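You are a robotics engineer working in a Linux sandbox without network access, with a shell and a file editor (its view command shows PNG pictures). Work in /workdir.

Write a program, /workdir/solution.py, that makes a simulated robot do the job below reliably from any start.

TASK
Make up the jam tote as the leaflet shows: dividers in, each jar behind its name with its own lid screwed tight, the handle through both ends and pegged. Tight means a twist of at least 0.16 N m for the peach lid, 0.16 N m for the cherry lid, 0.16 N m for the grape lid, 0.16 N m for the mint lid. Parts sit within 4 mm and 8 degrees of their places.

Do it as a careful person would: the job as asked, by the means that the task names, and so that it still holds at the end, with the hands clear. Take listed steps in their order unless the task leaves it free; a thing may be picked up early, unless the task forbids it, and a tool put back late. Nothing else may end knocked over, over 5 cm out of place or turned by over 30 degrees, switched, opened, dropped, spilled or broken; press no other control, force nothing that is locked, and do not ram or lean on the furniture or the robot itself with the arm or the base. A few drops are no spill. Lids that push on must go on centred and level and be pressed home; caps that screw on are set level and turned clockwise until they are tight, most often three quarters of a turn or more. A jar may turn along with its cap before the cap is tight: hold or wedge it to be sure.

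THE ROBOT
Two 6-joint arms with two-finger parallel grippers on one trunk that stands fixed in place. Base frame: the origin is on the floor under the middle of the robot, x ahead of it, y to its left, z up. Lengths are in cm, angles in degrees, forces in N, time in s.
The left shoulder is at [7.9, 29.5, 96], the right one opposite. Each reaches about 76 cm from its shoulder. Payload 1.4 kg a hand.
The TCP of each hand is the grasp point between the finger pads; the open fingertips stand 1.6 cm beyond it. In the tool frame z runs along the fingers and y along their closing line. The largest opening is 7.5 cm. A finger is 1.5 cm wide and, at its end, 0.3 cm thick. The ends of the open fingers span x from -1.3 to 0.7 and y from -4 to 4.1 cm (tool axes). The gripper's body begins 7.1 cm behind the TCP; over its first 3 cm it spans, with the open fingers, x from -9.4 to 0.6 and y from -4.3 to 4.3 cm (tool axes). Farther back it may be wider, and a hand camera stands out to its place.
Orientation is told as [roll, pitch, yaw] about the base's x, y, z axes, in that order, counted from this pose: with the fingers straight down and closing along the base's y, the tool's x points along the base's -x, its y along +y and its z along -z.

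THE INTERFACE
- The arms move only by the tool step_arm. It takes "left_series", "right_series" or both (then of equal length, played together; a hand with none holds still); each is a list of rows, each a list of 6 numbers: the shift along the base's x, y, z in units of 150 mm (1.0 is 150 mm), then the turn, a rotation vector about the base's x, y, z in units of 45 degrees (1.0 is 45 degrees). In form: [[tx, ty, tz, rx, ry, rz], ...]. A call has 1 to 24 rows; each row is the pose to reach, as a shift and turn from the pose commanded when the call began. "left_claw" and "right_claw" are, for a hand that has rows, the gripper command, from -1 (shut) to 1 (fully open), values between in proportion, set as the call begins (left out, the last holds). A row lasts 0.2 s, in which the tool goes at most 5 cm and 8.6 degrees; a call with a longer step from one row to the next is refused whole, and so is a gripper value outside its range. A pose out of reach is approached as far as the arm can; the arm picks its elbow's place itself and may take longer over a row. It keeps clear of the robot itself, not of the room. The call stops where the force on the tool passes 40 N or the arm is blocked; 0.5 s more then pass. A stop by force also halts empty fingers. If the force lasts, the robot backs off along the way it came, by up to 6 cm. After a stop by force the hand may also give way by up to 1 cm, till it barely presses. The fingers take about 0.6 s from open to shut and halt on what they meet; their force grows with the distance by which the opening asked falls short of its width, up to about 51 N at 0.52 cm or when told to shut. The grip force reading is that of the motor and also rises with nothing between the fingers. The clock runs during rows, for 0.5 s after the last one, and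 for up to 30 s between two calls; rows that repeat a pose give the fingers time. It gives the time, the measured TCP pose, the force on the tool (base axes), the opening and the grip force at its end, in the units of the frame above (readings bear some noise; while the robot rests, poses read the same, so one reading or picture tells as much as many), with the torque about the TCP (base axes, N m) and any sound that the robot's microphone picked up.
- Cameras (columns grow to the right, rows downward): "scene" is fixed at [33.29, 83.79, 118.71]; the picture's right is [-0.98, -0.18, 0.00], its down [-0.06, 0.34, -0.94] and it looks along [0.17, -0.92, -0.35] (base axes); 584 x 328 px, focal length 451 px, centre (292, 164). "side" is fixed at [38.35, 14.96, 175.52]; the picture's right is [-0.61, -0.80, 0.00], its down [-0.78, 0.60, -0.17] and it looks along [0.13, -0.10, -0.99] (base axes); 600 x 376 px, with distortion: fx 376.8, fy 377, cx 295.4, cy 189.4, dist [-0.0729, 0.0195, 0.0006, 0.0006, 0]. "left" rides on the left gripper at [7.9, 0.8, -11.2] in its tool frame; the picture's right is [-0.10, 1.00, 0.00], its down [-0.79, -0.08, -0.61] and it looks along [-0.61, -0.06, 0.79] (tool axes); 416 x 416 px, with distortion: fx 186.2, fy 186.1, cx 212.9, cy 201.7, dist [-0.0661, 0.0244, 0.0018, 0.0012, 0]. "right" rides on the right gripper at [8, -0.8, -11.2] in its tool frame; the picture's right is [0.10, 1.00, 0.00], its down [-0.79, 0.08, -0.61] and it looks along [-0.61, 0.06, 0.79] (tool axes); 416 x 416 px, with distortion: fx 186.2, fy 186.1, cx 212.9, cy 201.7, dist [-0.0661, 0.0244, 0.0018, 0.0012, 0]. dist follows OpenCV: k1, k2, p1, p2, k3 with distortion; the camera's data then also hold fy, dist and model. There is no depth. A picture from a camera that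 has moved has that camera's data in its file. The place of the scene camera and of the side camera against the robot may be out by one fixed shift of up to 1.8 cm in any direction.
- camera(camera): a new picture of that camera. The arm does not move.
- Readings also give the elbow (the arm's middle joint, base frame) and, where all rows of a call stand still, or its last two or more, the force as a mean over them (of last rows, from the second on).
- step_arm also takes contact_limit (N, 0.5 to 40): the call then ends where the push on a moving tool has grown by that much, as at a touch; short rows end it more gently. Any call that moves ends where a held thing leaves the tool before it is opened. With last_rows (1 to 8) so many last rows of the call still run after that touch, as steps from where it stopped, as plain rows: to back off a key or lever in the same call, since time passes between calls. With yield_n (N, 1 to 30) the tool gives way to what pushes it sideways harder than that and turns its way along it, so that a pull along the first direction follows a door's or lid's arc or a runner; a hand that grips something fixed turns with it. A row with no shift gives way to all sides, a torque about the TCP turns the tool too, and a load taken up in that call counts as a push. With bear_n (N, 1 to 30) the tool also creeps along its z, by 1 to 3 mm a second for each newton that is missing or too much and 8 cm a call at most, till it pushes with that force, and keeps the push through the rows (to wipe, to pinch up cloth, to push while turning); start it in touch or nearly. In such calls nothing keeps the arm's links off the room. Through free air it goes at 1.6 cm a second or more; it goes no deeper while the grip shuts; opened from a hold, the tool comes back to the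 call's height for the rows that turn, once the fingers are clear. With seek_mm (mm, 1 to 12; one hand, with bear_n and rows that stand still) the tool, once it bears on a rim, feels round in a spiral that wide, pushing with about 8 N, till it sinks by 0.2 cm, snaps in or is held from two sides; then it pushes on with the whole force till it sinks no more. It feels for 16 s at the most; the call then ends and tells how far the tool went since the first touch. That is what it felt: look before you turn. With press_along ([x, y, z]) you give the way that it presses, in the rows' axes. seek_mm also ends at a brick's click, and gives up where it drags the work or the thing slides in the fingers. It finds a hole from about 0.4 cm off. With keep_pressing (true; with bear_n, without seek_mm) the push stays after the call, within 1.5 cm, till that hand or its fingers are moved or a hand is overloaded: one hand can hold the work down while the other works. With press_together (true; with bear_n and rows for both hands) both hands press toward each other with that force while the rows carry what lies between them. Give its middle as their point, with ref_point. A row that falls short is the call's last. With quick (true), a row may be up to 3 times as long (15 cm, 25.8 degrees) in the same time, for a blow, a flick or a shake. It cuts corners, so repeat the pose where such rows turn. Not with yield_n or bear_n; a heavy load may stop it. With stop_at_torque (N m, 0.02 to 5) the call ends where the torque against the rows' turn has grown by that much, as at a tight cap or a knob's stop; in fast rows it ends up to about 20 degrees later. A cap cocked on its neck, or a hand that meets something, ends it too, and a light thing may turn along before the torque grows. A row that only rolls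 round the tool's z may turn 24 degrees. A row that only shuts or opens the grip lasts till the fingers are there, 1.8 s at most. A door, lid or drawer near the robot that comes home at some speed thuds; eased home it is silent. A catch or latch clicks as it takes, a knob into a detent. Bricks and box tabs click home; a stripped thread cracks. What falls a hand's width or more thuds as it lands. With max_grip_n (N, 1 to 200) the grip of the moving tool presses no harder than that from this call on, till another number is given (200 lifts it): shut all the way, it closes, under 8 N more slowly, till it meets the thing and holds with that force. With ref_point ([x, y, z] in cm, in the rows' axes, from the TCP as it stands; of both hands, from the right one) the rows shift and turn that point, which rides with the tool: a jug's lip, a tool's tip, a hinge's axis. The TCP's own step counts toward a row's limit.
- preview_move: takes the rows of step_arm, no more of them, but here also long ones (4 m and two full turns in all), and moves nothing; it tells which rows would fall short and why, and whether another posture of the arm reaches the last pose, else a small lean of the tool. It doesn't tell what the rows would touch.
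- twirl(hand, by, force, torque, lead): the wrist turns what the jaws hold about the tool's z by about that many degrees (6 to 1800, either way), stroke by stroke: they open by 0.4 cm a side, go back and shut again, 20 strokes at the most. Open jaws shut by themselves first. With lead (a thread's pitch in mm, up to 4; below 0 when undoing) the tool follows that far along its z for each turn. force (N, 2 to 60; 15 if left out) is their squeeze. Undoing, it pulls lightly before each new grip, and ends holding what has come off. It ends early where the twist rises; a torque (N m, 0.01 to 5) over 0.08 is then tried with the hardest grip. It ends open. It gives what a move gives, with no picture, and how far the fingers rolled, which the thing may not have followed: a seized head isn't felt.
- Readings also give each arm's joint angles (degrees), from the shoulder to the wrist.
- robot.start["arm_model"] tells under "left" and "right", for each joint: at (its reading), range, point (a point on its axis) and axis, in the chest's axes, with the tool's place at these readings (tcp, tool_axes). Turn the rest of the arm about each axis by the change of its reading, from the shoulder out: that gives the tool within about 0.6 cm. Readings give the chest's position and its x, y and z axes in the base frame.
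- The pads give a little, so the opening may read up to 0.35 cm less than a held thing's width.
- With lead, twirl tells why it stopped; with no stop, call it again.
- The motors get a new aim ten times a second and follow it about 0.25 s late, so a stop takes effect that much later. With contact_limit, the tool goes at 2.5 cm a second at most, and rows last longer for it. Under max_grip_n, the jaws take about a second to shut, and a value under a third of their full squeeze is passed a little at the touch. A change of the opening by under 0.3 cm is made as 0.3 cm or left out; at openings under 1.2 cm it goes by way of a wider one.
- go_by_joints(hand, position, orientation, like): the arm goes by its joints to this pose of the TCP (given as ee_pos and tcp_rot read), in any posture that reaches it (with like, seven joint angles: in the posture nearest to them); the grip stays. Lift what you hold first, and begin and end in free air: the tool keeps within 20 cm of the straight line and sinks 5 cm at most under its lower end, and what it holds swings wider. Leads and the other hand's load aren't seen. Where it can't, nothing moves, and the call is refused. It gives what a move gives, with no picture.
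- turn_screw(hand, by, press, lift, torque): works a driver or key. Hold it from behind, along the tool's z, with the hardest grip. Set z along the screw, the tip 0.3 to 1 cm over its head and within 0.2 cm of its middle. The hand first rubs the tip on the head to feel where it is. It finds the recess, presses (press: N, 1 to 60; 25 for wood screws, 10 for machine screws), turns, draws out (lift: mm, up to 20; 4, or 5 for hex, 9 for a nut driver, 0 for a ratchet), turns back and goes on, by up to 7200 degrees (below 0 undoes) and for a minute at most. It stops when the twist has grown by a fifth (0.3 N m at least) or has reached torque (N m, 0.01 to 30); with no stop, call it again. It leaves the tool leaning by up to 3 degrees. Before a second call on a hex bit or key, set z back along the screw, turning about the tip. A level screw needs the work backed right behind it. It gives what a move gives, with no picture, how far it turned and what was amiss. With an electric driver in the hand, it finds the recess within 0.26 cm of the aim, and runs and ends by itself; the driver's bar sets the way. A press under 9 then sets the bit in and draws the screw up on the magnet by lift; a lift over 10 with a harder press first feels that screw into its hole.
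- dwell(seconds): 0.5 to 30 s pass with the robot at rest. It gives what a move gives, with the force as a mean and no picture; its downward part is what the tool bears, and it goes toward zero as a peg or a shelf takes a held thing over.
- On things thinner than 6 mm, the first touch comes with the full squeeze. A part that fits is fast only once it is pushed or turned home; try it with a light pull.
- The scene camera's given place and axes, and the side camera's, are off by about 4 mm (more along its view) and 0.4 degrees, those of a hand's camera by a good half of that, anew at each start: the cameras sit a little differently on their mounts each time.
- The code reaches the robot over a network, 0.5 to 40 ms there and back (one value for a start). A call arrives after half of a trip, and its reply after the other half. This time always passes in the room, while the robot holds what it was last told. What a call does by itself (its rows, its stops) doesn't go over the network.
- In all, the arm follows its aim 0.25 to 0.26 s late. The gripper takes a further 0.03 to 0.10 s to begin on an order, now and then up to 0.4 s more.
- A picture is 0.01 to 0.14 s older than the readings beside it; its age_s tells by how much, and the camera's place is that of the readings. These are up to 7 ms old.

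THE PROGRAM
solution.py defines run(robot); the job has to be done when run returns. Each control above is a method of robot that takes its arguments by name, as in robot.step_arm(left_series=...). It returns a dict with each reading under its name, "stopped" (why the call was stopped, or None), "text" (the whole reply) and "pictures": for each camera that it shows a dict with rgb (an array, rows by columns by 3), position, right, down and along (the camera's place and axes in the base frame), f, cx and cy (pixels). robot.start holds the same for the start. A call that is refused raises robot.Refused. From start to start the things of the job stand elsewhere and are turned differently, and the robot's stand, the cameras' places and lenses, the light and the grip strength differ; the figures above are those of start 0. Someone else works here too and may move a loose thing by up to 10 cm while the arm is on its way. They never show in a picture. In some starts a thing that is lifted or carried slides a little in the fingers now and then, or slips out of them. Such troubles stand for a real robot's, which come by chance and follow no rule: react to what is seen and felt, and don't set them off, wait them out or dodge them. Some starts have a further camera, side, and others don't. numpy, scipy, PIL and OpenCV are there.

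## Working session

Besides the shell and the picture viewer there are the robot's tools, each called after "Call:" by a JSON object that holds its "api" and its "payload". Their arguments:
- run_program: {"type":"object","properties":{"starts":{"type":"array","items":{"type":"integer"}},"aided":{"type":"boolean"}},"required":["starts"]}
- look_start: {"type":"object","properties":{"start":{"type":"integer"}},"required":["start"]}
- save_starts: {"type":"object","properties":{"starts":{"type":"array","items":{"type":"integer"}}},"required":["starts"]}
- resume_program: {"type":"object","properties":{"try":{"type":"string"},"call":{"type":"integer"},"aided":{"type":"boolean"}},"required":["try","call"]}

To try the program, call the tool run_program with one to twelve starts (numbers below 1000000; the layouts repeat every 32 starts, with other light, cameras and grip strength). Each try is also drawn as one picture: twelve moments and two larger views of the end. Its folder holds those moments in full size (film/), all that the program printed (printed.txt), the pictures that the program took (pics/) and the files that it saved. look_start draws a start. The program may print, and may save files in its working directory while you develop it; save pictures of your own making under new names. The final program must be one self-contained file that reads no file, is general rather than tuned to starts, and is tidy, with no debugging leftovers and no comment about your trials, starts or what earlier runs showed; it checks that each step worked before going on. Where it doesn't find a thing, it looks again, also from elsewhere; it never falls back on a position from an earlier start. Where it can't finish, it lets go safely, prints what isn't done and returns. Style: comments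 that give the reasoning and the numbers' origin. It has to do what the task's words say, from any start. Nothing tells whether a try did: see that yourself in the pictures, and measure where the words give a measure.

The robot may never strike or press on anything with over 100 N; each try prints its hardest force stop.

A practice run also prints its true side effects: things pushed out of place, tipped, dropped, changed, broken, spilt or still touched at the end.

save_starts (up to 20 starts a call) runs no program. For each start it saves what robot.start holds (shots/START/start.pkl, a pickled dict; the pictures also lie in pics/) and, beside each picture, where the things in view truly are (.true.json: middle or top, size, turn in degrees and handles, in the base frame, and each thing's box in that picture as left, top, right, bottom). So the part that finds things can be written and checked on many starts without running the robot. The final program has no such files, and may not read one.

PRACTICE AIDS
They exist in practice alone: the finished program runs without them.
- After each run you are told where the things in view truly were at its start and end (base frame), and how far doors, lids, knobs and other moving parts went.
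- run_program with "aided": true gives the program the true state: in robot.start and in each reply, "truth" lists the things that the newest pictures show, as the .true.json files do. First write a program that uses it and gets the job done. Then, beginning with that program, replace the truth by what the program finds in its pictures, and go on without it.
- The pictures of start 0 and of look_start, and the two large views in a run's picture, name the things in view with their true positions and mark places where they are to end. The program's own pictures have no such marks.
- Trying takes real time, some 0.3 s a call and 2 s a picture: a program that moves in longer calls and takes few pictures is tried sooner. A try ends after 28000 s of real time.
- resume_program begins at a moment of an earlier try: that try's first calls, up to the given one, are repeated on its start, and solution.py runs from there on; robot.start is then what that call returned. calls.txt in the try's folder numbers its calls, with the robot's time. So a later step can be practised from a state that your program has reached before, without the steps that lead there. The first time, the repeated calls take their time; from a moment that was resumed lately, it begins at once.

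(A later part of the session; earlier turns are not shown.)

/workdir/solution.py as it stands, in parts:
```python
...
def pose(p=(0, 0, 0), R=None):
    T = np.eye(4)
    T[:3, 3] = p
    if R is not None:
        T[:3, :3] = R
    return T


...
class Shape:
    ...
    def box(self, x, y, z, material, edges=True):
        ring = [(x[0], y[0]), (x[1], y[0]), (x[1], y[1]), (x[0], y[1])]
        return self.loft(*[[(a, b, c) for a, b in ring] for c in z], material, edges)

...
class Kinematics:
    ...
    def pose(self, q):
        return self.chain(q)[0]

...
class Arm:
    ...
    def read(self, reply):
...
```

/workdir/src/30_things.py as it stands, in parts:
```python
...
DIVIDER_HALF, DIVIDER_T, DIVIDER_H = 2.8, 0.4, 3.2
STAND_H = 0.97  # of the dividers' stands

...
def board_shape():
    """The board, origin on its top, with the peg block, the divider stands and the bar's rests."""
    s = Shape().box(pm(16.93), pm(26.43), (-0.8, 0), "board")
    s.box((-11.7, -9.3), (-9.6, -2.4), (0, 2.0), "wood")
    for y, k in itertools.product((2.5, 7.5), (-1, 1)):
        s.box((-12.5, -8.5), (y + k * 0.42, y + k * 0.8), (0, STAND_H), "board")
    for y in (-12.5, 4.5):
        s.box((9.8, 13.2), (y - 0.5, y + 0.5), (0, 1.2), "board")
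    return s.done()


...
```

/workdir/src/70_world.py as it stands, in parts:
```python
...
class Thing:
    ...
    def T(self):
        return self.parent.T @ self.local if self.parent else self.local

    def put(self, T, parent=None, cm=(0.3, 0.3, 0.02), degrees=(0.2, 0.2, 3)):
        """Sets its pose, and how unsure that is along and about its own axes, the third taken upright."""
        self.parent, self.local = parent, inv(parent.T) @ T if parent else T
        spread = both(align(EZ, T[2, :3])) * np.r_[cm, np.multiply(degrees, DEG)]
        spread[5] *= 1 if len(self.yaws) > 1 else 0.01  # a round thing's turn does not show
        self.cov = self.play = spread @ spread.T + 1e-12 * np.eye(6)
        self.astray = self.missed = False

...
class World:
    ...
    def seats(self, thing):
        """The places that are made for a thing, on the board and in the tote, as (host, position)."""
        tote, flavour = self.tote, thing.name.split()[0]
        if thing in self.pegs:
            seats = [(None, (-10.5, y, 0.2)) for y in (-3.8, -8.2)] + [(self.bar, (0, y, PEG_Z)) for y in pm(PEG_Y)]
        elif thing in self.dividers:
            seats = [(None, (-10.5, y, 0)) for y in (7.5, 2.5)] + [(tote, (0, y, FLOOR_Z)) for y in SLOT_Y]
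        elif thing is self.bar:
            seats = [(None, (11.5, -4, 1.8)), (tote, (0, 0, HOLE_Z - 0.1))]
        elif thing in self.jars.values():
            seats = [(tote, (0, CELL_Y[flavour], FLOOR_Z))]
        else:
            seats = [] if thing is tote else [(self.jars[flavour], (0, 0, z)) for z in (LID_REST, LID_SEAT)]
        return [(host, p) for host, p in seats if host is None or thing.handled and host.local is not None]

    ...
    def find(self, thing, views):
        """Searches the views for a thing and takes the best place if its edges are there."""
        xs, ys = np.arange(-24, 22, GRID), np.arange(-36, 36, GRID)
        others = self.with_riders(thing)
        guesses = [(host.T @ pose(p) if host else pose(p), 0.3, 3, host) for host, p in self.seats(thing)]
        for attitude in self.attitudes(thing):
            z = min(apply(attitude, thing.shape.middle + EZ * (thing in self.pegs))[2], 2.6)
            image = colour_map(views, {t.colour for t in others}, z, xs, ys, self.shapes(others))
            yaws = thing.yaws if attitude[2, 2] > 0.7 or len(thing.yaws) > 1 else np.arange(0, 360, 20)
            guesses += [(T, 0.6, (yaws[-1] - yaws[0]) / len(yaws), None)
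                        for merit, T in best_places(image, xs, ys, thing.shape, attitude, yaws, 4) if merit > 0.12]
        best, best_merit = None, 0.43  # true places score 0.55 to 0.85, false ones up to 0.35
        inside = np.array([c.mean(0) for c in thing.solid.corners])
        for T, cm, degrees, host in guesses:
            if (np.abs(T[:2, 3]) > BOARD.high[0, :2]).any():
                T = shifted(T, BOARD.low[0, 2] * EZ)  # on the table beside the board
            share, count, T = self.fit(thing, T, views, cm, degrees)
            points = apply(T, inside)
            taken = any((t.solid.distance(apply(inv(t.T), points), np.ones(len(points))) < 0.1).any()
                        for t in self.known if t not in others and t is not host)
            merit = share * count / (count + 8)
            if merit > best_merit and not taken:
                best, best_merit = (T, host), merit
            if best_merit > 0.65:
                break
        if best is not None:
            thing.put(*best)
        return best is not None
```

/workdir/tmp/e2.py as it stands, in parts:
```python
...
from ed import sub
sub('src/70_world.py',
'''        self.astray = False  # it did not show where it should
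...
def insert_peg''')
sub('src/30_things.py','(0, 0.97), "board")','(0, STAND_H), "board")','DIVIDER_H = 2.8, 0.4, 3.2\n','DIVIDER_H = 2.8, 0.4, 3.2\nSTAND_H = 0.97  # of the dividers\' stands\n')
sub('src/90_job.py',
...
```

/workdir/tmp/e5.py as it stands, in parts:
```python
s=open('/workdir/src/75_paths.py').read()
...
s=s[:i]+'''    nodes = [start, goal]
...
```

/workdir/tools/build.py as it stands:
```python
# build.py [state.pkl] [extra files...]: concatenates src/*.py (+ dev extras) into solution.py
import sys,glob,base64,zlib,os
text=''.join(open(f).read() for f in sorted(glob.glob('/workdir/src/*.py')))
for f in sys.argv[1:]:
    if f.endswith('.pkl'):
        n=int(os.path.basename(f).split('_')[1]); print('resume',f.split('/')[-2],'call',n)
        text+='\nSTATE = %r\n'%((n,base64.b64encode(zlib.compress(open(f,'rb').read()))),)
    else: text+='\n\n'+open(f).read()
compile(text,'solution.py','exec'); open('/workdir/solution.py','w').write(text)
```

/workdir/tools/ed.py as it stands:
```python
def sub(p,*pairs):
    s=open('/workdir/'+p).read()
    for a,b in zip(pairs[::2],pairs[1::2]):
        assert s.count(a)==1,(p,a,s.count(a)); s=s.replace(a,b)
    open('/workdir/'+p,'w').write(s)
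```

View /workdir/runs/038_start9/look0063.jpg

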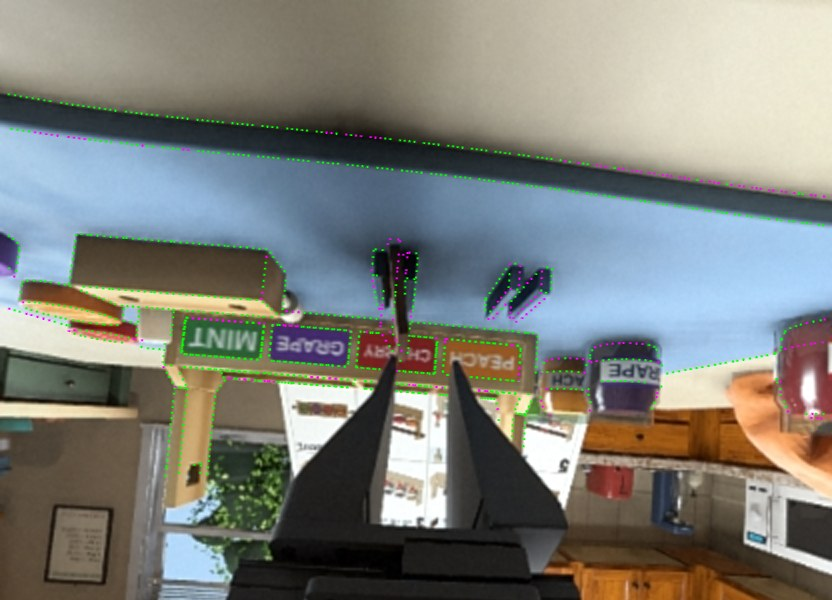

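```bash
cd /workdir && python3 - <<'E'
import sys; sys.path.insert(0,'tools')
from ed import sub
sub('src/70_world.py', '''        if best is not None:
            thing.put(*best)
        return best is not None''', '''        if best is not None:
            thing.put(*best)
            for y in STAND_Y if thing in self.dividers else ():  # a stand keeps a divider straight
                seat = pose((thing.T[0, 3], y, 0))
                if abs(seat[0, 3] - STAND_X) < 2 and np.abs(thing.T - seat).max() < 0.3:
                    thing.put(seat, None, (0.3, 0.05, 0.02), (0.2, 0.2, 0.5))
        return best is not None''',
'''[(None, (-10.5, y, 0)) for y in (7.5, 2.5)]''', '''[(None, (STAND_X, y, 0)) for y in STAND_Y]''')
sub('src/30_things.py', '''STAND_H = 0.97  # of the dividers' stands''', '''STAND_X, STAND_Y, STAND_H = -10.5, (7.5, 2.5), 0.97  # the dividers' stands on the board''',
'''itertools.product((2.5, 7.5), (-1, 1)):
        s.box((-12.5, -8.5),''', '''itertools.product(STAND_Y, (-1, 1)):
        s.box((STAND_X - 2, STAND_X + 2),''')
E
cat tmp/t3.py | head -40; python3 tools/build.py tools/hook.py && python3 -c "import ast;ast.parse(open('solution.py').read())" && wc solution.py
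```

```text
exec(open('/workdir/tmp/fake.py').read())
def dev(*a): pass
import sys
dip=lambda *a: None
kind=sys.argv[1]; rng=np.random.default_rng(3)
def ct(T): return 'c%.0f t%.0f'%(heading(T[:3,2]),angle(T[:3,2],-EZ))
_p2=pick
def pick(world,arm,thing,grip,opening,width):
    LOG.append('%s %s'%(arm.side[0],ct(thing.T@grip))); return _p2(world,arm,thing,grip,opening,width)
_lg=let_go
def let_go(arm,gap,parent): LOG.append('-> %s %s up%.1f |'%(ct(arm.T),arm.held.T[:2,3].round(),arm.held.T[2,2])); _lg(arm,gap,parent)
first=True
for k in range(int(sys.argv[2])):
    w=state({'div':'/workdir/runs/034_start10%d/state_*left-divider*'%(k%3),'jar':'/workdir/runs/034_start10%d/state_*right-divider*'%(k%3),'bar':'/workdir/runs/034_start10%d/state_*screw-the-cherry*'%(k%2)}[kind])
    if first: fake(w); first=False
    w.robot=types.SimpleNamespace(Refused=KeyError)
    for a in w.arms: a.aim=None; a.lastc=a.q
    t={'div':[d for d in w.dividers if d.parent is None],'jar':[w.jars['peach']],'bar':[w.bar]}[kind][0]
    sp=free_spots(w,t,turn(EX,90) if kind!='bar' else np.eye(3),x=(-13,-2) if kind!='bar' else (-8,10),y=pm(18)); t.put(sp[0]); t.handled=True
    LOG=[]; t0=time.time(); head='%s yaw %.0f'%(t.T[:2,3].round(),heading(t.T[:3,2 if kind!='bar' else 1]))
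    for n in range(5):
        if not fallen(t): break
        try: stand_up(w,t) if kind!='bar' else perch_bar(w)
        except Trouble as e: LOG.append(str(e)[-18:])
    if kind=='bar' and not fallen(t):
        try: Threader(w)
        except Trouble as e: LOG.append(str(e))
    print(head,not fallen(t),'%.0fs'%(time.time()-t0),*LOG,flush=True)
  2568  17077 128793 solution.py
```

Call:
{"api": "run_program", "payload": {"starts": [112,113,114,115,116,117,118,119,120,121,122,123], "aided": true}}

```text
start 112: the program ran to its end; ended at 3163 s after 2446 calls; force stops 0; side effects: none; picture: runs/039_start112/film.png
truly, at the start (base frame, cm): divider middle [45.5, 3.5, 76.4], turned -90.0 degrees; divider middle [45.5, -1.5, 76.4], turned -90.0 degrees; peach jam jar middle [61.0, 18.5, 77.4], turned -90.0 degrees; cherry jam jar middle [45.0, 18.5, 77.4], turned -90.0 degrees; grape jam jar middle [53.0, 13.0, 77.4], turned -90.0 degrees; mint jam jar middle [67.5, 12.5, 77.4], turned -90.0 degrees; handle bar middle [67.5, -8.0, 76.6], turned -90.0 degrees; handle peg middle [45.5, -7.8, 76.6], turned -90.0 degrees; handle peg middle [45.5, -12.2, 76.6], turned -90.0 degrees; peach lid middle [53.0, -21.0, 75.4], turned -90.0 degrees; cherry lid middle [61.0, -26.5, 75.4], turned -90.0 degrees; grape lid middle [44.5, -19.0, 75.4], turned -90.0 degrees; mint lid middle [43.5, -27.0, 75.4], turned 80.0 degrees; wooden tote middle [56.0, -4.0, 81.1], turned -90.0 degrees; prep board middle [56.0, -4.0, 75.4], turned -90.0 degrees; orange t-shirt middle [61.1, 39.3, 77.2], its own corners (two of the hem, then the upper outer ends) [[61.6, 31.4, 74.1], [60.7, 38.6, 74.1], [70.9, 44.2, 74.1], [53.4, 33.8, 74.1]], the middle of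 its top edge [63.3, 47.7, 74.5], 21% lying open
truly, at the end (base frame, cm): divider middle [55.9, 1.5, 77.0], turned -92.0 degrees; divider middle [55.5, -9.0, 77.0], turned -92.0 degrees; peach jam jar middle [56.0, 3.9, 78.0], turned 66.0 degrees; cherry jam jar middle [56.0, -1.3, 78.0], turned -86.0 degrees; grape jam jar middle [55.4, -6.2, 78.0], turned -110.0 degrees; mint jam jar middle [55.2, -11.4, 78.0], turned 26.0 degrees; handle bar middle [67.6, -8.1, 76.6], turned -90.0 degrees; handle peg middle [45.6, -7.9, 76.6], turned -90.0 degrees; handle peg middle [45.6, -12.3, 76.6], turned -90.0 degrees; peach lid middle [56.0, 3.9, 80.3], turned -87.0 degrees; cherry lid middle [61.1, -26.6, 75.4], turned -90.0 degrees; grape lid middle [44.6, -19.1, 75.4], turned -90.0 degrees; mint lid middle [55.2, -11.4, 80.3], turned 88.0 degrees; orange t-shirt middle [61.1, 39.3, 77.2], its own corners (two of the hem, then the upper outer ends) [[61.6, 31.4, 74.1], [60.7, 38.6, 74.1], [70.9, 44.2, 74.1], [53.4, 33.8, 74.1]], the middle of its top edge [63.3, 47.7, 74.5], 21% lying open; wooden tote middle [55.7, -3.8, 81.1], turned -92.0 degrees
Trouble (put the left divider in): the fingers do not get round the divider
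Trouble (put the peach jar behind its name): the fingers do not get round the peach jar
Trouble (screw the mint lid tight): the mint lid does not turn
Trouble (screw the mint lid tight): the mint lid does not turn
Trouble (screw the mint lid tight): the mint lid does not turn
Trouble (screw the mint lid tight): the mint lid does not turn
Trouble (screw the mint lid tight): the mint lid does not turn
Trouble (screw the mint lid tight): the mint lid does not turn
Not done: screw the mint lid tight; set the grape lid on; screw the grape lid tight; set the cherry lid on; screw the cherry lid tight; put the handle through both ends; peg the handle's left end; peg the handle's right end

start 113: the program ran to its end; ended at 1859 s after 1056 calls; force stops 0; side effects: none; picture: runs/039_start113/film.png
truly, at the start (base frame, cm): divider middle [45.5, -1.5, 76.4], turned -90.0 degrees; divider middle [45.5, -6.5, 76.4], turned -90.0 degrees; peach jam jar middle [61.0, 13.5, 77.4], turned -90.0 degrees; cherry jam jar middle [46.3, 15.0, 77.4], turned -53.0 degrees; grape jam jar middle [54.3, 9.7, 77.4], turned 124.0 degrees; mint jam jar middle [67.5, 7.5, 77.4], turned -90.0 degrees; handle bar middle [67.5, -13.0, 76.6], turned -90.0 degrees; handle peg middle [45.5, -12.8, 76.6], turned -90.0 degrees; handle peg middle [45.5, -17.2, 76.6], turned -90.0 degrees; peach lid middle [53.0, -26.0, 75.4], turned -90.0 degrees; cherry lid middle [61.0, -31.5, 75.4], turned -90.0 degrees; grape lid middle [46.8, -25.6, 75.4], turned 99.0 degrees; mint lid middle [45.5, -31.8, 75.4], turned -90.0 degrees; wooden tote middle [56.0, -9.0, 81.1], turned -90.0 degrees; prep board middle [56.0, -9.0, 75.4], turned -90.0 degrees; orange t-shirt middle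 [61.1, 34.3, 77.2], its own corners (two of the hem, then the upper outer ends) [[61.6, 26.4, 74.1], [60.7, 33.6, 74.1], [70.9, 39.2, 74.1], [53.4, 28.8, 74.1]], the middle of its top edge [63.3, 42.7, 74.5], 21% lying open
truly, at the end (base frame, cm): divider middle [57.8, -10.1, 77.0], turned -95.0 degrees; divider middle [56.9, -20.7, 77.0], turned -95.0 degrees; peach jam jar middle [57.8, -7.7, 78.0], turned 28.0 degrees; cherry jam jar middle [57.3, -12.8, 78.0], turned -170.0 degrees; grape jam jar middle [57.3, -18.4, 78.0], turned -17.0 degrees; mint jam jar middle [56.8, -23.4, 78.0], turned 170.0 degrees; handle bar middle [57.2, -15.4, 85.4], turned -95.0 degrees; handle peg middle [58.2, -3.5, 85.8], turned -39.0 degrees; handle peg middle [56.2, -27.3, 85.8], turned -116.0 degrees; peach lid middle [57.8, -7.7, 80.3], turned -84.0 degrees; cherry lid middle [57.3, -12.8, 80.3], turned -146.0 degrees; grape lid middle [57.3, -18.4, 80.3], turned -7.0 degrees; mint lid middle [56.8, -23.4, 80.3], turned -120.0 degrees; wooden tote middle [57.3, -15.4, 81.1], turned -95.0 degrees; orange t-shirt middle [61.1, 34.3, 77.2], its own corners (two of the hem, then the upper outer ends) [[61.6, 26.4, 74.1], [60.7, 33.6, 74.1], [70.9, 39.2, 74.1], [53.4, 28.8, 74.1]], the middle of its top edge [63.3, 42.7, 74.5], 21% lying open; prep board middle [56.0, -9.0, 75.4], turned -90.0 degrees
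Trouble (put the peach jar behind its name): the right hand met something
Trouble (put the peach jar behind its name): the left hand met something
Trouble (put the grape jar behind its name): the grape jar slipped out
Trouble (screw the grape lid tight): the grape lid does not show on its jar
Trouble (screw the grape lid tight): the grape lid does not show on its jar
Trouble (set the cherry lid on): the right hand met something
Trouble (set the cherry lid on): the right hand met something
Trouble (put the handle through both ends): the left arm would meet the robot
The tote is made up.

start 114: the program ran to its end; ended at 3393 s after 2528 calls; force stops 0; side effects: none; picture: runs/039_start114/film.png
truly, at the start (base frame, cm): divider middle [45.5, 8.5, 76.4], turned -90.0 degrees; divider middle [45.5, 3.5, 76.4], turned -90.0 degrees; peach jam jar middle [61.0, 23.5, 77.4], turned -90.0 degrees; cherry jam jar middle [46.9, 21.7, 77.4], turned 88.0 degrees; grape jam jar middle [53.0, 18.0, 77.4], turned -90.0 degrees; mint jam jar middle [67.0, 16.3, 77.4], turned -11.0 degrees; handle bar middle [67.5, -3.0, 76.6], turned -90.0 degrees; handle peg middle [47.1, -3.2, 76.6], turned -32.0 degrees; handle peg middle [45.5, -7.2, 76.6], turned -90.0 degrees; peach lid middle [52.2, -17.7, 75.4], turned -50.0 degrees; cherry lid middle [61.0, -21.5, 75.4], turned -90.0 degrees; grape lid middle [44.5, -14.0, 75.4], turned -90.0 degrees; mint lid middle [45.5, -21.8, 75.4], turned -90.0 degrees; orange t-shirt middle [61.1, 44.3, 77.2], its own corners (two of the hem, then the upper outer ends) [[61.6, 36.4, 74.1], [60.7, 43.6, 74.1], [70.9, 49.2, 74.1], [53.4, 38.8, 74.1]], the middle of its top edge [63.3, 52.7, 74.5], 21% lying open
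truly, at the end (base frame, cm): divider middle [56.7, 5.2, 77.0], turned -88.0 degrees; divider middle [57.1, -5.3, 77.0], turned -88.0 degrees; peach jam jar middle [56.3, 7.6, 78.0], turned 84.0 degrees; cherry jam jar middle [56.9, 2.7, 78.0], turned 101.0 degrees; grape jam jar middle [56.8, -2.6, 78.0], turned -114.0 degrees; mint jam jar middle [57.3, -7.9, 78.0], turned 65.0 degrees; handle bar middle [67.7, -3.1, 76.6], turned -90.0 degrees; handle peg middle [48.9, -3.4, 75.5], turned -90.0 degrees; handle peg middle [45.7, -7.3, 76.6], turned -90.0 degrees; peach lid middle [56.3, 7.6, 80.3], turned -33.0 degrees; cherry lid middle [61.2, -21.6, 75.4], turned -90.0 degrees; grape lid middle [44.7, -14.1, 75.4], turned -90.0 degrees; mint lid middle [57.3, -7.9, 80.3], turned 70.0 degrees; orange t-shirt middle [61.1, 44.3, 77.2], its own corners (two of the hem, then the upper outer ends) [[61.6, 36.4, 74.1], [60.7, 43.6, 74.1], [70.9, 49.2, 74.1], [53.4, 38.8, 74.1]], the middle of its top edge [63.3, 52.7, 74.5], 21% lying open
Trouble (screw the mint lid tight): the mint lid does not turn
Trouble (screw the mint lid tight): the mint lid does not turn
Trouble (screw the mint lid tight): the mint lid does not turn
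Trouble (screw the mint lid tight): the mint lid does not turn
Trouble (screw the mint lid tight): the mint lid does not turn
Trouble (screw the mint lid tight): the mint lid does not turn
Not done: screw the mint lid tight; set the grape lid on; screw the grape lid tight; set the cherry lid on; screw the cherry lid tight; put the handle through both ends; peg the handle's left end; peg the handle's right end

start 115: the program ran to its end; ended at 3405 s after 2461 calls; force stops 0; side effects: none; picture: runs/039_start115/film.png
truly, at the start (base frame, cm): divider middle [45.5, 3.5, 76.4], turned -90.0 degrees; divider middle [45.5, -1.5, 76.4], turned -90.0 degrees; peach jam jar middle [59.3, 18.5, 77.4], turned 96.0 degrees; cherry jam jar middle [45.7, 20.4, 77.4], turned -83.0 degrees; grape jam jar middle [53.0, 13.0, 77.4], turned -90.0 degrees; mint jam jar middle [67.5, 12.5, 77.4], turned -90.0 degrees; handle bar middle [67.5, -8.0, 76.6], turned -90.0 degrees; handle peg middle [45.5, -7.8, 76.6], turned -90.0 degrees; handle peg middle [45.5, -12.2, 76.6], turned -90.0 degrees; peach lid middle [53.0, -21.0, 75.4], turned -90.0 degrees; cherry lid middle [61.0, -26.5, 75.4], turned -90.0 degrees; grape lid middle [44.5, -19.0, 75.4], turned -90.0 degrees; mint lid middle [45.5, -26.8, 75.4], turned -90.0 degrees; orange t-shirt middle [61.1, 39.3, 77.2], its own corners (two of the hem, then the upper outer ends) [[61.6, 31.4, 74.1], [60.7, 38.6, 74.1], [70.9, 44.2, 74.1], [53.4, 33.8, 74.1]], the middle of its top edge [63.3, 47.7, 74.5], 21% lying open
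truly, at the end (base frame, cm): divider middle [56.0, 1.2, 77.0], turned -91.0 degrees; divider middle [56.0, -9.3, 77.0], turned -91.0 degrees; peach jam jar middle [55.9, 3.7, 78.0], turned -136.0 degrees; cherry jam jar middle [56.1, -1.5, 78.0], turned -74.0 degrees; grape jam jar middle [55.8, -6.8, 78.0], turned -112.0 degrees; mint jam jar middle [56.1, -11.7, 78.0], turned 91.0 degrees; handle bar middle [67.5, -8.0, 76.6], turned -90.0 degrees; handle peg middle [45.5, -7.8, 76.6], turned -90.0 degrees; handle peg middle [45.5, -12.2, 76.6], turned -90.0 degrees; peach lid middle [55.9, 3.7, 80.3], turned -84.0 degrees; cherry lid middle [61.0, -26.5, 75.4], turned -90.0 degrees; grape lid middle [44.5, -19.0, 75.4], turned -90.0 degrees; mint lid middle [56.1, -11.7, 80.3], turned -27.0 degrees; orange t-shirt middle [61.1, 39.3, 77.2], its own corners (two of the hem, then the upper outer ends) [[61.6, 31.4, 74.1], [60.7, 38.6, 74.1], [70.9, 44.2, 74.1], [53.4, 33.8, 74.1]], the middle of its top edge [63.3, 47.7, 74.5], 21% lying open; wooden tote middle [56.0, -4.1, 81.1], turned -91.0 degrees; prep board middle [56.0, -4.0, 75.4], turned -90.0 degrees
Trouble (put the mint jar behind its name): the fingers do not get round the mint jar
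Trouble (put the mint jar behind its name): the fingers do not get round the mint jar
Trouble (screw the mint lid tight): the mint lid does not turn
Trouble (screw the mint lid tight): the mint lid does not turn
Trouble (screw the mint lid tight): the mint lid does not turn
Trouble (screw the mint lid tight): the mint lid does not turn
Trouble (screw the mint lid tight): the mint lid does not turn
Trouble (screw the mint lid tight): the mint lid does not turn
Not done: screw the mint lid tight; set the grape lid on; screw the grape lid tight; set the cherry lid on; screw the cherry lid tight; put the handle through both ends; peg the handle's left end; peg the handle's right end

start 116: the program ran to its end; ended at 282 s after 111 calls; force stops 0; side effects: w tote tipped; picture: runs/039_start116/film.png
truly, at the start (base frame, cm): divider middle [45.5, 8.5, 76.4], turned -90.0 degrees; divider middle [45.5, 3.5, 76.4], turned -90.0 degrees; peach jam jar middle [61.0, 23.5, 77.4], turned -90.0 degrees; cherry jam jar middle [45.0, 23.5, 77.4], turned -90.0 degrees; grape jam jar middle [53.0, 18.0, 77.4], turned -90.0 degrees; mint jam jar middle [68.0, 19.0, 77.4], turned 117.0 degrees; handle bar middle [67.5, -3.0, 76.6], turned -90.0 degrees; handle peg middle [45.5, -2.8, 76.6], turned -90.0 degrees; handle peg middle [45.5, -7.2, 76.6], turned -90.0 degrees; peach lid middle [53.0, -16.0, 75.4], turned -90.0 degrees; cherry lid middle [61.0, -21.5, 75.4], turned -90.0 degrees; grape lid middle [44.5, -14.0, 75.4], turned -90.0 degrees; mint lid middle [45.5, -21.8, 75.4], turned -90.0 degrees; wooden tote middle [56.0, 1.0, 81.1], turned -90.0 degrees; prep board middle [56.0, 1.0, 75.4], turned -90.0 degrees; orange t-shirt middle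 [61.1, 44.3, 77.2], its own corners (two of the hem, then the upper outer ends) [[61.6, 36.4, 74.1], [60.7, 43.6, 74.1], [70.9, 49.2, 74.1], [53.4, 38.8, 74.1]], the middle of its top edge [63.3, 52.7, 74.5], 21% lying open
truly, at the end (base frame, cm): divider middle [45.5, 8.5, 76.4], turned -88.0 degrees; divider middle [44.9, 3.3, 76.4], turned -90.0 degrees; peach jam jar middle [61.0, 23.5, 77.4], turned -90.0 degrees; cherry jam jar middle [45.0, 23.5, 77.4], turned -90.0 degrees; grape jam jar middle [53.0, 18.0, 77.4], turned -90.0 degrees; mint jam jar middle [68.0, 19.0, 77.4], turned 117.0 degrees; handle bar middle [71.9, -3.0, 75.5], turned -90.0 degrees; handle peg middle [45.6, -2.8, 76.6], turned -90.0 degrees; handle peg middle [45.6, -7.2, 76.6], turned -90.0 degrees; peach lid middle [51.4, -23.4, 75.4], turned -96.0 degrees; cherry lid middle [58.7, -35.6, 74.6], turned -125.0 degrees; grape lid middle [44.6, -14.0, 75.4], turned -90.0 degrees; mint lid middle [45.5, -22.0, 75.4], turned -92.0 degrees; wooden tote middle [56.2, -27.2, 77.6], turned 1.0 degrees; prep board middle [56.1, 1.0, 75.4], turned -90.0 degrees; orange t-shirt middle [61.1, 44.3, 77.2], its own corners (two of the hem, then the upper outer ends) [[61.6, 36.4, 74.1], [60.7, 43.6, 74.1], [70.9, 49.2, 74.1], [53.4, 38.8, 74.1]], the middle of its top edge [63.3, 52.7, 74.5], 21% lying open
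Trouble (put the left divider in): the right arm was stopped: stopped in row 4 (right hand): the held thing left the tool; the commanded pose is now the measured one
Trouble (put the left divider in): the right arm was stopped: stopped in row 15 (right hand): the arm was blocked; the commanded pose is now the measured one
Trouble (put the left divider in): the right arm was stopped: stopped in row 11 (right hand): the arm was blocked (hand on something outside); the commanded pose is now the measured one
Trouble (put the left divider in): the right arm was stopped: stopped in row 12 (right hand): the arm was blocked (hand on something outside); the commanded pose is now the measured one
Trouble (put the left divider in): cannot find the tote
Trouble (put the left divider in): cannot find the tote
Trouble (clearing the right hand): no free way for the right arm
Not done: put the left divider in; put the right divider in; put the peach jar behind its name; put the mint jar behind its name; put the grape jar behind its name; put the cherry jar behind its name; set the peach lid on; screw the peach lid tight; set the mint lid on; screw the mint lid tight; set the grape lid on; screw the grape lid tight; set the cherry lid on; screw the cherry lid tight; put the handle through both ends; peg the handle's left end; peg the handle's right end

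start 117: the program ran to its end; ended at 3169 s after 2415 calls; force stops 0; side effects: none; picture: runs/039_start117/film.png
truly, at the start (base frame, cm): divider middle [45.5, 13.5, 76.4], turned -90.0 degrees; divider middle [45.5, 8.5, 76.4], turned -90.0 degrees; peach jam jar middle [61.0, 28.5, 77.4], turned -90.0 degrees; cherry jam jar middle [45.0, 28.5, 77.4], turned -90.0 degrees; grape jam jar middle [53.0, 23.0, 77.4], turned -90.0 degrees; mint jam jar middle [67.5, 22.5, 77.4], turned -90.0 degrees; handle bar middle [67.5, 2.0, 76.6], turned -90.0 degrees; handle peg middle [47.0, 3.4, 76.6], turned -43.0 degrees; handle peg middle [45.5, -2.2, 76.6], turned -90.0 degrees; peach lid middle [53.0, -11.0, 75.4], turned -90.0 degrees; cherry lid middle [61.0, -16.5, 75.4], turned -90.0 degrees; grape lid middle [44.5, -9.0, 75.4], turned -90.0 degrees; mint lid middle [45.5, -16.8, 75.4], turned -90.0 degrees; wooden tote middle [56.0, 6.0, 81.1], turned -90.0 degrees; prep board middle [56.0, 6.0, 75.4], turned -90.0 degrees; orange t-shirt middle [61.1, 49.3, 77.2], its own corners (two of the hem, then the upper outer ends) [[61.6, 41.4, 74.1], [60.7, 48.6, 74.1], [70.9, 54.2, 74.1], [53.4, 43.8, 74.1]], the middle of its top edge [63.3, 57.7, 74.5], 21% lying open
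truly, at the end (base frame, cm): divider middle [56.9, 10.3, 77.0], turned -88.0 degrees; divider middle [57.5, -0.3, 77.0], turned -87.0 degrees; peach jam jar middle [56.7, 12.7, 78.0], turned 172.0 degrees; cherry jam jar middle [57.0, 7.6, 78.0], turned -77.0 degrees; grape jam jar middle [57.1, 2.1, 78.0], turned -129.0 degrees; mint jam jar middle [57.8, -3.0, 78.0], turned 48.0 degrees; handle bar middle [67.7, 1.8, 76.6], turned -90.0 degrees; handle peg middle [48.9, 3.2, 75.5], turned -90.0 degrees; handle peg middle [45.7, -2.4, 76.6], turned -90.0 degrees; peach lid middle [56.7, 12.7, 80.3], turned -51.0 degrees; cherry lid middle [61.2, -16.7, 75.4], turned -90.0 degrees; grape lid middle [44.7, -9.2, 75.4], turned -90.0 degrees; mint lid middle [57.8, -3.0, 80.3], turned 148.0 degrees; orange t-shirt middle [61.1, 49.3, 77.2], its own corners (two of the hem, then the upper outer ends) [[61.6, 41.4, 74.1], [60.7, 48.6, 74.1], [70.9, 54.2, 74.1], [53.4, 43.8, 74.1]], the middle of its top edge [63.3, 57.7, 74.5], 21% lying open; wooden tote middle [57.2, 5.0, 81.1], turned -88.0 degrees; prep board middle [56.2, 5.8, 75.4], turned -90.0 degrees
Trouble (screw the mint lid tight): the mint lid does not turn
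Trouble (screw the mint lid tight): the mint lid does not turn
Trouble (screw the mint lid tight): the fingers do not get round the mint lid
Trouble (screw the mint lid tight): the mint lid does not turn
Trouble (screw the mint lid tight): the mint lid does not turn
Trouble (screw the mint lid tight): the mint lid does not turn
Not done: screw the mint lid tight; set the grape lid on; screw the grape lid tight; set the cherry lid on; screw the cherry lid tight; put the handle through both ends; peg the handle's left end; peg the handle's right end

start 118: the program ran to its end; ended at 1657 s after 993 calls; force stops 0; side effects: none; picture: runs/039_start118/film.png
truly, at the start (base frame, cm): divider middle [45.5, 13.5, 76.4], turned -90.0 degrees; divider middle [45.5, 8.5, 76.4], turned -90.0 degrees; peach jam jar middle [61.0, 28.5, 77.4], turned -90.0 degrees; cherry jam jar middle [46.4, 30.3, 77.4], turned 135.0 degrees; grape jam jar middle [53.0, 23.0, 77.4], turned -90.0 degrees; mint jam jar middle [67.5, 22.5, 77.4], turned -90.0 degrees; handle bar middle [67.5, 2.0, 76.6], turned -90.0 degrees; handle peg middle [45.5, 2.2, 76.6], turned -90.0 degrees; handle peg middle [45.5, -2.2, 76.6], turned -90.0 degrees; peach lid middle [53.0, -11.0, 75.4], turned -90.0 degrees; cherry lid middle [61.0, -16.5, 75.4], turned -90.0 degrees; grape lid middle [44.5, -9.0, 75.4], turned -90.0 degrees; mint lid middle [45.5, -16.8, 75.4], turned -90.0 degrees; orange t-shirt middle [61.1, 49.3, 77.2], its own corners (two of the hem, then the upper outer ends) [[61.5, 41.4, 74.1], [60.7, 48.6, 74.1], [70.9, 54.2, 74.1], [53.4, 43.8, 74.1]], the middle of its top edge [63.3, 57.7, 74.5], 21% lying open
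truly, at the end (base frame, cm): divider middle [55.8, 11.4, 77.0], turned -90.0 degrees; divider middle [55.8, 0.8, 77.0], turned -90.0 degrees; peach jam jar middle [55.6, 13.8, 78.0], turned -171.0 degrees; cherry jam jar middle [55.6, 9.0, 78.0], turned 18.0 degrees; grape jam jar middle [55.7, 3.7, 78.0], turned 131.0 degrees; mint jam jar middle [55.8, -1.6, 78.0], turned -89.0 degrees; handle bar middle [55.7, 6.0, 85.4], turned -90.0 degrees; handle peg middle [55.7, 18.0, 85.8], turned -62.0 degrees; handle peg middle [55.8, -5.9, 85.8], turned -120.0 degrees; peach lid middle [55.6, 13.8, 80.3], turned -43.0 degrees; cherry lid middle [55.6, 9.0, 80.3], turned -84.0 degrees; grape lid middle [55.7, 3.7, 80.3], turned -71.0 degrees; mint lid middle [55.8, -1.6, 80.3], turned 29.0 degrees; orange t-shirt middle [61.1, 49.3, 77.2], its own corners (two of the hem, then the upper outer ends) [[61.5, 41.4, 74.1], [60.7, 48.6, 74.1], [70.9, 54.2, 74.1], [53.4, 43.8, 74.1]], the middle of its top edge [63.3, 57.7, 74.5], 21% lying open; wooden tote middle [55.7, 6.1, 81.1], turned -90.0 degrees; prep board middle [56.0, 6.0, 75.4], turned -90.0 degrees
Trouble (screw the peach lid tight): no free way for the left arm
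The tote is made up.

start 119: the program ran to its end; ended at 3150 s after 2429 calls; force stops 0; side effects: none; picture: runs/039_start119/film.png
truly, at the start (base frame, cm): divider middle [45.5, 3.5, 76.4], turned -90.0 degrees; divider middle [45.5, -1.5, 76.4], turned -90.0 degrees; peach jam jar middle [61.8, 19.3, 77.4], turned -28.0 degrees; cherry jam jar middle [45.0, 18.5, 77.4], turned -90.0 degrees; grape jam jar middle [53.0, 13.0, 77.4], turned -90.0 degrees; mint jam jar middle [68.1, 11.5, 77.4], turned 147.0 degrees; handle bar middle [67.5, -8.0, 76.6], turned -90.0 degrees; handle peg middle [45.5, -7.8, 76.6], turned -90.0 degrees; handle peg middle [45.5, -12.2, 76.6], turned -90.0 degrees; peach lid middle [53.0, -21.0, 75.4], turned -90.0 degrees; cherry lid middle [62.2, -25.7, 75.4], turned 94.0 degrees; grape lid middle [44.5, -19.0, 75.4], turned -90.0 degrees; mint lid middle [45.5, -26.8, 75.4], turned -90.0 degrees; wooden tote middle [56.0, -4.0, 81.1], turned -90.0 degrees; prep board middle [56.0, -4.0, 75.4], turned -90.0 degrees; orange t-shirt middle [61.1, 39.3, 77.2], its own corners (two of the hem, then the upper outer ends) [[61.6, 31.4, 74.1], [60.7, 38.6, 74.1], [70.9, 44.2, 74.1], [53.4, 33.8, 74.1]], the middle of its top edge [63.3, 47.7, 74.5], 21% lying open
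truly, at the end (base frame, cm): divider middle [56.0, 1.5, 77.0], turned -91.0 degrees; divider middle [56.0, -9.0, 77.0], turned -91.0 degrees; peach jam jar middle [56.1, 4.0, 78.0], turned 125.0 degrees; cherry jam jar middle [56.0, -1.1, 78.0], turned -86.0 degrees; grape jam jar middle [55.9, -6.5, 78.0], turned -117.0 degrees; mint jam jar middle [55.7, -11.4, 78.0], turned 78.0 degrees; handle bar middle [67.5, -8.0, 76.6], turned -90.0 degrees; handle peg middle [45.5, -7.8, 76.6], turned -90.0 degrees; handle peg middle [45.5, -12.2, 76.6], turned -90.0 degrees; peach lid middle [56.1, 4.0, 80.3], turned -91.0 degrees; cherry lid middle [62.2, -25.7, 75.4], turned 94.0 degrees; grape lid middle [44.5, -19.0, 75.4], turned -90.0 degrees; mint lid middle [55.7, -11.4, 80.3], turned 71.0 degrees; orange t-shirt middle [61.1, 39.3, 77.2], its own corners (two of the hem, then the upper outer ends) [[61.6, 31.4, 74.1], [60.7, 38.6, 74.1], [70.9, 44.2, 74.1], [53.4, 33.8, 74.1]], the middle of its top edge [63.3, 47.7, 74.5], 21% lying open; wooden tote middle [56.0, -3.8, 81.1], turned -91.0 degrees; prep board middle [56.1, -4.0, 75.4], turned -90.0 degrees
Trouble (screw the mint lid tight): the mint lid does not turn
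Trouble (screw the mint lid tight): the mint lid does not turn
Trouble (screw the mint lid tight): the mint lid does not turn
Trouble (screw the mint lid tight): the mint lid does not turn
Trouble (screw the mint lid tight): the mint lid does not turn
Trouble (screw the mint lid tight): the mint lid does not turn
Not done: screw the mint lid tight; set the grape lid on; screw the grape lid tight; set the cherry lid on; screw the cherry lid tight; put the handle through both ends; peg the handle's left end; peg the handle's right end

start 120: the program ran to its end; ended at 3100 s after 2411 calls; force stops 0; side effects: none; picture: runs/039_start120/film.png
truly, at the start (base frame, cm): divider middle [45.5, 3.5, 76.4], turned -90.0 degrees; divider middle [45.5, -1.5, 76.4], turned -90.0 degrees; peach jam jar middle [61.0, 18.5, 77.4], turned -90.0 degrees; cherry jam jar middle [45.0, 18.5, 77.4], turned -90.0 degrees; grape jam jar middle [53.0, 13.0, 77.4], turned -90.0 degrees; mint jam jar middle [67.2, 11.1, 77.4], turned 122.0 degrees; handle bar middle [67.5, -8.0, 76.6], turned -90.0 degrees; handle peg middle [45.5, -7.8, 76.6], turned -90.0 degrees; handle peg middle [45.5, -12.2, 76.6], turned -90.0 degrees; peach lid middle [53.0, -21.0, 75.4], turned -90.0 degrees; cherry lid middle [60.9, -25.2, 75.4], turned -32.0 degrees; grape lid middle [43.9, -17.3, 75.4], turned 61.0 degrees; mint lid middle [43.7, -26.4, 75.4], turned 91.0 degrees; wooden tote middle [56.0, -4.0, 81.1], turned -90.0 degrees; orange t-shirt middle [61.1, 39.3, 77.2], its own corners (two of the hem, then the upper outer ends) [[61.6, 31.4, 74.1], [60.7, 38.6, 74.1], [70.9, 44.2, 74.1], [53.4, 33.8, 74.1]], the middle of its top edge [63.3, 47.7, 74.5], 21%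 lying open; prep board middle [56.0, -4.0, 75.4], turned -90.0 degrees
truly, at the end (base frame, cm): divider middle [55.9, 1.2, 77.0], turned -91.0 degrees; divider middle [55.8, -9.3, 77.0], turned -91.0 degrees; peach jam jar middle [55.9, 3.6, 78.0], turned 30.0 degrees; cherry jam jar middle [56.1, -1.4, 78.0], turned -81.0 degrees; grape jam jar middle [55.8, -6.5, 78.0], turned -110.0 degrees; mint jam jar middle [55.9, -11.7, 78.0], turned 116.0 degrees; handle bar middle [67.6, -8.1, 76.6], turned -90.0 degrees; handle peg middle [45.6, -7.9, 76.6], turned -90.0 degrees; handle peg middle [45.6, -12.3, 76.6], turned -90.0 degrees; peach lid middle [55.9, 3.6, 80.3], turned -83.0 degrees; cherry lid middle [61.0, -25.3, 75.4], turned -32.0 degrees; grape lid middle [44.0, -17.4, 75.4], turned 61.0 degrees; mint lid middle [55.9, -11.7, 80.3], turned -40.0 degrees; orange t-shirt middle [61.1, 39.3, 77.2], its own corners (two of the hem, then the upper outer ends) [[61.6, 31.4, 74.1], [60.7, 38.6, 74.1], [70.9, 44.2, 74.1], [53.4, 33.8, 74.1]], the middle of its top edge [63.3, 47.7, 74.5], 21% lying open; wooden tote middle [55.9, -4.1, 81.1], turned -91.0 degrees
Trouble (screw the mint lid tight): the mint lid does not turn
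Trouble (screw the mint lid tight): the mint lid does not turn
Trouble (screw the mint lid tight): the mint lid does not turn
Trouble (screw the mint lid tight): the mint lid does not turn
Trouble (screw the mint lid tight): the mint lid does not turn
Trouble (screw the mint lid tight): the mint lid does not turn
Not done: screw the mint lid tight; set the grape lid on; screw the grape lid tight; set the cherry lid on; screw the cherry lid tight; put the handle through both ends; peg the handle's left end; peg the handle's right end

start 121: the program ran to its end; ended at 3160 s after 2411 calls; force stops 0; side effects: none; picture: runs/039_start121/film.png
truly, at the start (base frame, cm): divider middle [45.5, 3.5, 76.4], turned -90.0 degrees; divider middle [45.5, -1.5, 76.4], turned -90.0 degrees; peach jam jar middle [61.0, 18.5, 77.4], turned -90.0 degrees; cherry jam jar middle [45.0, 18.5, 77.4], turned -90.0 degrees; grape jam jar middle [53.0, 13.0, 77.4], turned -90.0 degrees; mint jam jar middle [67.5, 12.5, 77.4], turned -90.0 degrees; handle bar middle [67.5, -8.0, 76.6], turned -90.0 degrees; handle peg middle [45.5, -7.8, 76.6], turned -90.0 degrees; handle peg middle [45.5, -12.2, 76.6], turned -90.0 degrees; peach lid middle [53.0, -21.0, 75.4], turned -90.0 degrees; cherry lid middle [61.0, -26.5, 75.4], turned -90.0 degrees; grape lid middle [44.5, -19.0, 75.4], turned -90.0 degrees; mint lid middle [45.5, -26.8, 75.4], turned -90.0 degrees; wooden tote middle [56.0, -4.0, 81.1], turned -90.0 degrees; prep board middle [56.0, -4.0, 75.4], turned -90.0 degrees; orange t-shirt middle [61.1, 39.3, 77.2], its own corners (two of the hem, then the upper outer ends) [[61.6, 31.4, 74.1], [60.7, 38.6, 74.1], [70.9, 44.2, 74.1], [53.4, 33.8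, 74.1]], the middle of its top edge [63.3, 47.7, 74.5], 21% lying open
truly, at the end (base frame, cm): divider middle [56.2, 1.0, 77.0], turned -90.0 degrees; divider middle [56.3, -9.5, 77.0], turned -90.0 degrees; peach jam jar middle [56.1, 3.4, 78.0], turned 72.0 degrees; cherry jam jar middle [56.3, -1.6, 78.0], turned -80.0 degrees; grape jam jar middle [56.0, -7.1, 78.0], turned -122.0 degrees; mint jam jar middle [56.5, -11.9, 78.0], turned 132.0 degrees; handle bar middle [67.6, -8.1, 76.6], turned -90.0 degrees; handle peg middle [45.6, -7.9, 76.6], turned -90.0 degrees; handle peg middle [45.5, -12.3, 76.6], turned -90.0 degrees; peach lid middle [56.1, 3.4, 80.3], turned -79.0 degrees; cherry lid middle [61.0, -26.6, 75.4], turned -90.0 degrees; grape lid middle [44.5, -19.1, 75.4], turned -90.0 degrees; mint lid middle [56.5, -11.9, 80.3], turned -34.0 degrees; orange t-shirt middle [61.1, 39.3, 77.2], its own corners (two of the hem, then the upper outer ends) [[61.6, 31.4, 74.1], [60.7, 38.6, 74.1], [70.9, 44.2, 74.1], [53.4, 33.8, 74.1]], the middle of its top edge [63.3, 47.7, 74.5], 21% lying open; wooden tote middle [56.2, -4.3, 81.1], turned -90.0 degrees; prep board middle [56.1, -4.1, 75.4], turned -90.0 degrees
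Trouble (screw the mint lid tight): the mint lid does not turn
Trouble (screw the mint lid tight): the mint lid does not turn
Trouble (screw the mint lid tight): the mint lid does not turn
Trouble (screw the mint lid tight): the mint lid does not turn
Trouble (screw the mint lid tight): the mint lid does not turn
Trouble (screw the mint lid tight): the mint lid does not turn
Not done: screw the mint lid tight; set the grape lid on; screw the grape lid tight; set the cherry lid on; screw the cherry lid tight; put the handle through both ends; peg the handle's left end; peg the handle's right end

start 122: the program ran to its end; ended at 1465 s after 867 calls; force stops 0; side effects: none; picture: runs/039_start122/film.png
truly, at the start (base frame, cm): divider middle [45.5, 13.5, 76.4], turned -90.0 degrees; divider middle [45.5, 8.5, 76.4], turned -90.0 degrees; peach jam jar middle [61.0, 28.5, 77.4], turned -90.0 degrees; cherry jam jar middle [45.0, 28.5, 77.4], turned -90.0 degrees; grape jam jar middle [53.5, 24.9, 77.4], turned -122.0 degrees; mint jam jar middle [67.5, 22.5, 77.4], turned -90.0 degrees; handle bar middle [67.5, 2.0, 76.6], turned -90.0 degrees; handle peg middle [45.5, 2.2, 76.6], turned -90.0 degrees; handle peg middle [45.5, -2.2, 76.6], turned -90.0 degrees; peach lid middle [54.0, -11.9, 75.4], turned 144.0 degrees; cherry lid middle [61.0, -16.5, 75.4], turned -90.0 degrees; grape lid middle [44.5, -9.0, 75.4], turned -90.0 degrees; mint lid middle [45.5, -16.8, 75.4], turned -90.0 degrees; orange t-shirt middle [61.1, 49.3, 77.2], its own corners (two of the hem, then the upper outer ends) [[61.5, 41.4, 74.1], [60.7, 48.6, 74.1], [70.9, 54.2, 74.1], [53.4, 43.8, 74.1]], the middle of its top edge [63.3, 57.7, 74.5], 21%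 lying open
truly, at the end (base frame, cm): divider middle [56.0, 11.3, 77.0], turned -90.0 degrees; divider middle [55.9, 0.7, 77.0], turned -90.0 degrees; peach jam jar middle [55.8, 13.7, 78.0], turned -162.0 degrees; cherry jam jar middle [55.8, 8.8, 78.0], turned 109.0 degrees; grape jam jar middle [55.6, 3.6, 78.0], turned 51.0 degrees; mint jam jar middle [55.6, -1.9, 78.0], turned 117.0 degrees; handle bar middle [55.9, 5.9, 85.4], turned -91.0 degrees; handle peg middle [56.0, 17.8, 85.8], turned 152.0 degrees; handle peg middle [55.8, -6.1, 85.8], turned -95.0 degrees; peach lid middle [55.8, 13.7, 80.3], turned -157.0 degrees; cherry lid middle [55.8, 8.8, 80.3], turned -117.0 degrees; grape lid middle [55.6, 3.6, 80.3], turned -131.0 degrees; mint lid middle [55.6, -1.9, 80.3], turned -120.0 degrees; orange t-shirt middle [61.1, 49.3, 77.2], its own corners (two of the hem, then the upper outer ends) [[61.5, 41.4, 74.1], [60.7, 48.6, 74.1], [70.9, 54.2, 74.1], [53.4, 43.8, 74.1]], the middle of its top edge [63.3, 57.7, 74.5], 21% lying open; wooden tote middle [55.9, 6.0, 81.1], turned -90.0 degrees; prep board middle [56.0, 6.0, 75.4], turned -90.0 degrees
The tote is made up.

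start 123: the program ran to its end; ended at 3094 s after 2427 calls; force stops 0; side effects: none; picture: runs/039_start123/film.png
truly, at the start (base frame, cm): divider middle [45.5, 3.5, 76.4], turned -90.0 degrees; divider middle [45.5, -1.5, 76.4], turned -90.0 degrees; peach jam jar middle [61.0, 18.5, 77.4], turned -90.0 degrees; cherry jam jar middle [45.0, 18.5, 77.4], turned -90.0 degrees; grape jam jar middle [54.4, 13.2, 77.4], turned -84.0 degrees; mint jam jar middle [67.5, 12.5, 77.4], turned -90.0 degrees; handle bar middle [67.5, -8.0, 76.6], turned -90.0 degrees; handle peg middle [45.5, -7.8, 76.6], turned -90.0 degrees; handle peg middle [45.5, -12.2, 76.6], turned -90.0 degrees; peach lid middle [53.0, -21.0, 75.4], turned -90.0 degrees; cherry lid middle [61.0, -26.5, 75.4], turned -90.0 degrees; grape lid middle [44.5, -19.0, 75.4], turned -90.0 degrees; mint lid middle [45.5, -26.8, 75.4], turned -90.0 degrees; orange t-shirt middle [61.1, 39.3, 77.2], its own corners (two of the hem, then the upper outer ends) [[61.6, 31.4, 74.1], [60.7, 38.6, 74.1], [70.9, 44.2, 74.1], [53.4, 33.8, 74.1]], the middle of its top edge [63.3, 47.7, 74.5], 21% lying open
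truly, at the end (base frame, cm): divider middle [56.5, 0.8, 77.0], turned -90.0 degrees; divider middle [56.5, -9.7, 77.0], turned -90.0 degrees; peach jam jar middle [56.3, 3.3, 78.0], turned 69.0 degrees; cherry jam jar middle [56.6, -2.0, 78.0], turned -75.0 degrees; grape jam jar middle [56.2, -7.3, 78.0], turned -138.0 degrees; mint jam jar middle [56.5, -12.1, 78.0], turned -75.0 degrees; handle bar middle [67.6, -8.1, 76.6], turned -90.0 degrees; handle peg middle [45.6, -7.9, 76.6], turned -90.0 degrees; handle peg middle [45.6, -12.3, 76.6], turned -90.0 degrees; peach lid middle [56.3, 3.3, 80.3], turned -85.0 degrees; cherry lid middle [61.1, -26.6, 75.4], turned -90.0 degrees; grape lid middle [44.6, -19.1, 75.4], turned -90.0 degrees; mint lid middle [56.5, -12.1, 80.3], turned 151.0 degrees; orange t-shirt middle [61.1, 39.3, 77.2], its own corners (two of the hem, then the upper outer ends) [[61.6, 31.4, 74.1], [60.7, 38.6, 74.1], [70.9, 44.2, 74.1], [53.4, 33.8, 74.1]], the middle of its top edge [63.3, 47.7, 74.5], 21% lying open; wooden tote middle [56.5, -4.4, 81.1], turned -90.0 degrees
Trouble (screw the mint lid tight): the mint lid does not turn
Trouble (screw the mint lid tight): the mint lid does not turn
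Trouble (screw the mint lid tight): the mint lid does not turn
Trouble (screw the mint lid tight): the mint lid does not turn
Trouble (screw the mint lid tight): the mint lid does not turn
Trouble (screw the mint lid tight): the mint lid does not turn
Not done: screw the mint lid tight; set the grape lid on; screw the grape lid tight; set the cherry lid on; screw the cherry lid tight; put the handle through both ends; peg the handle's left end; peg the handle's right end
```

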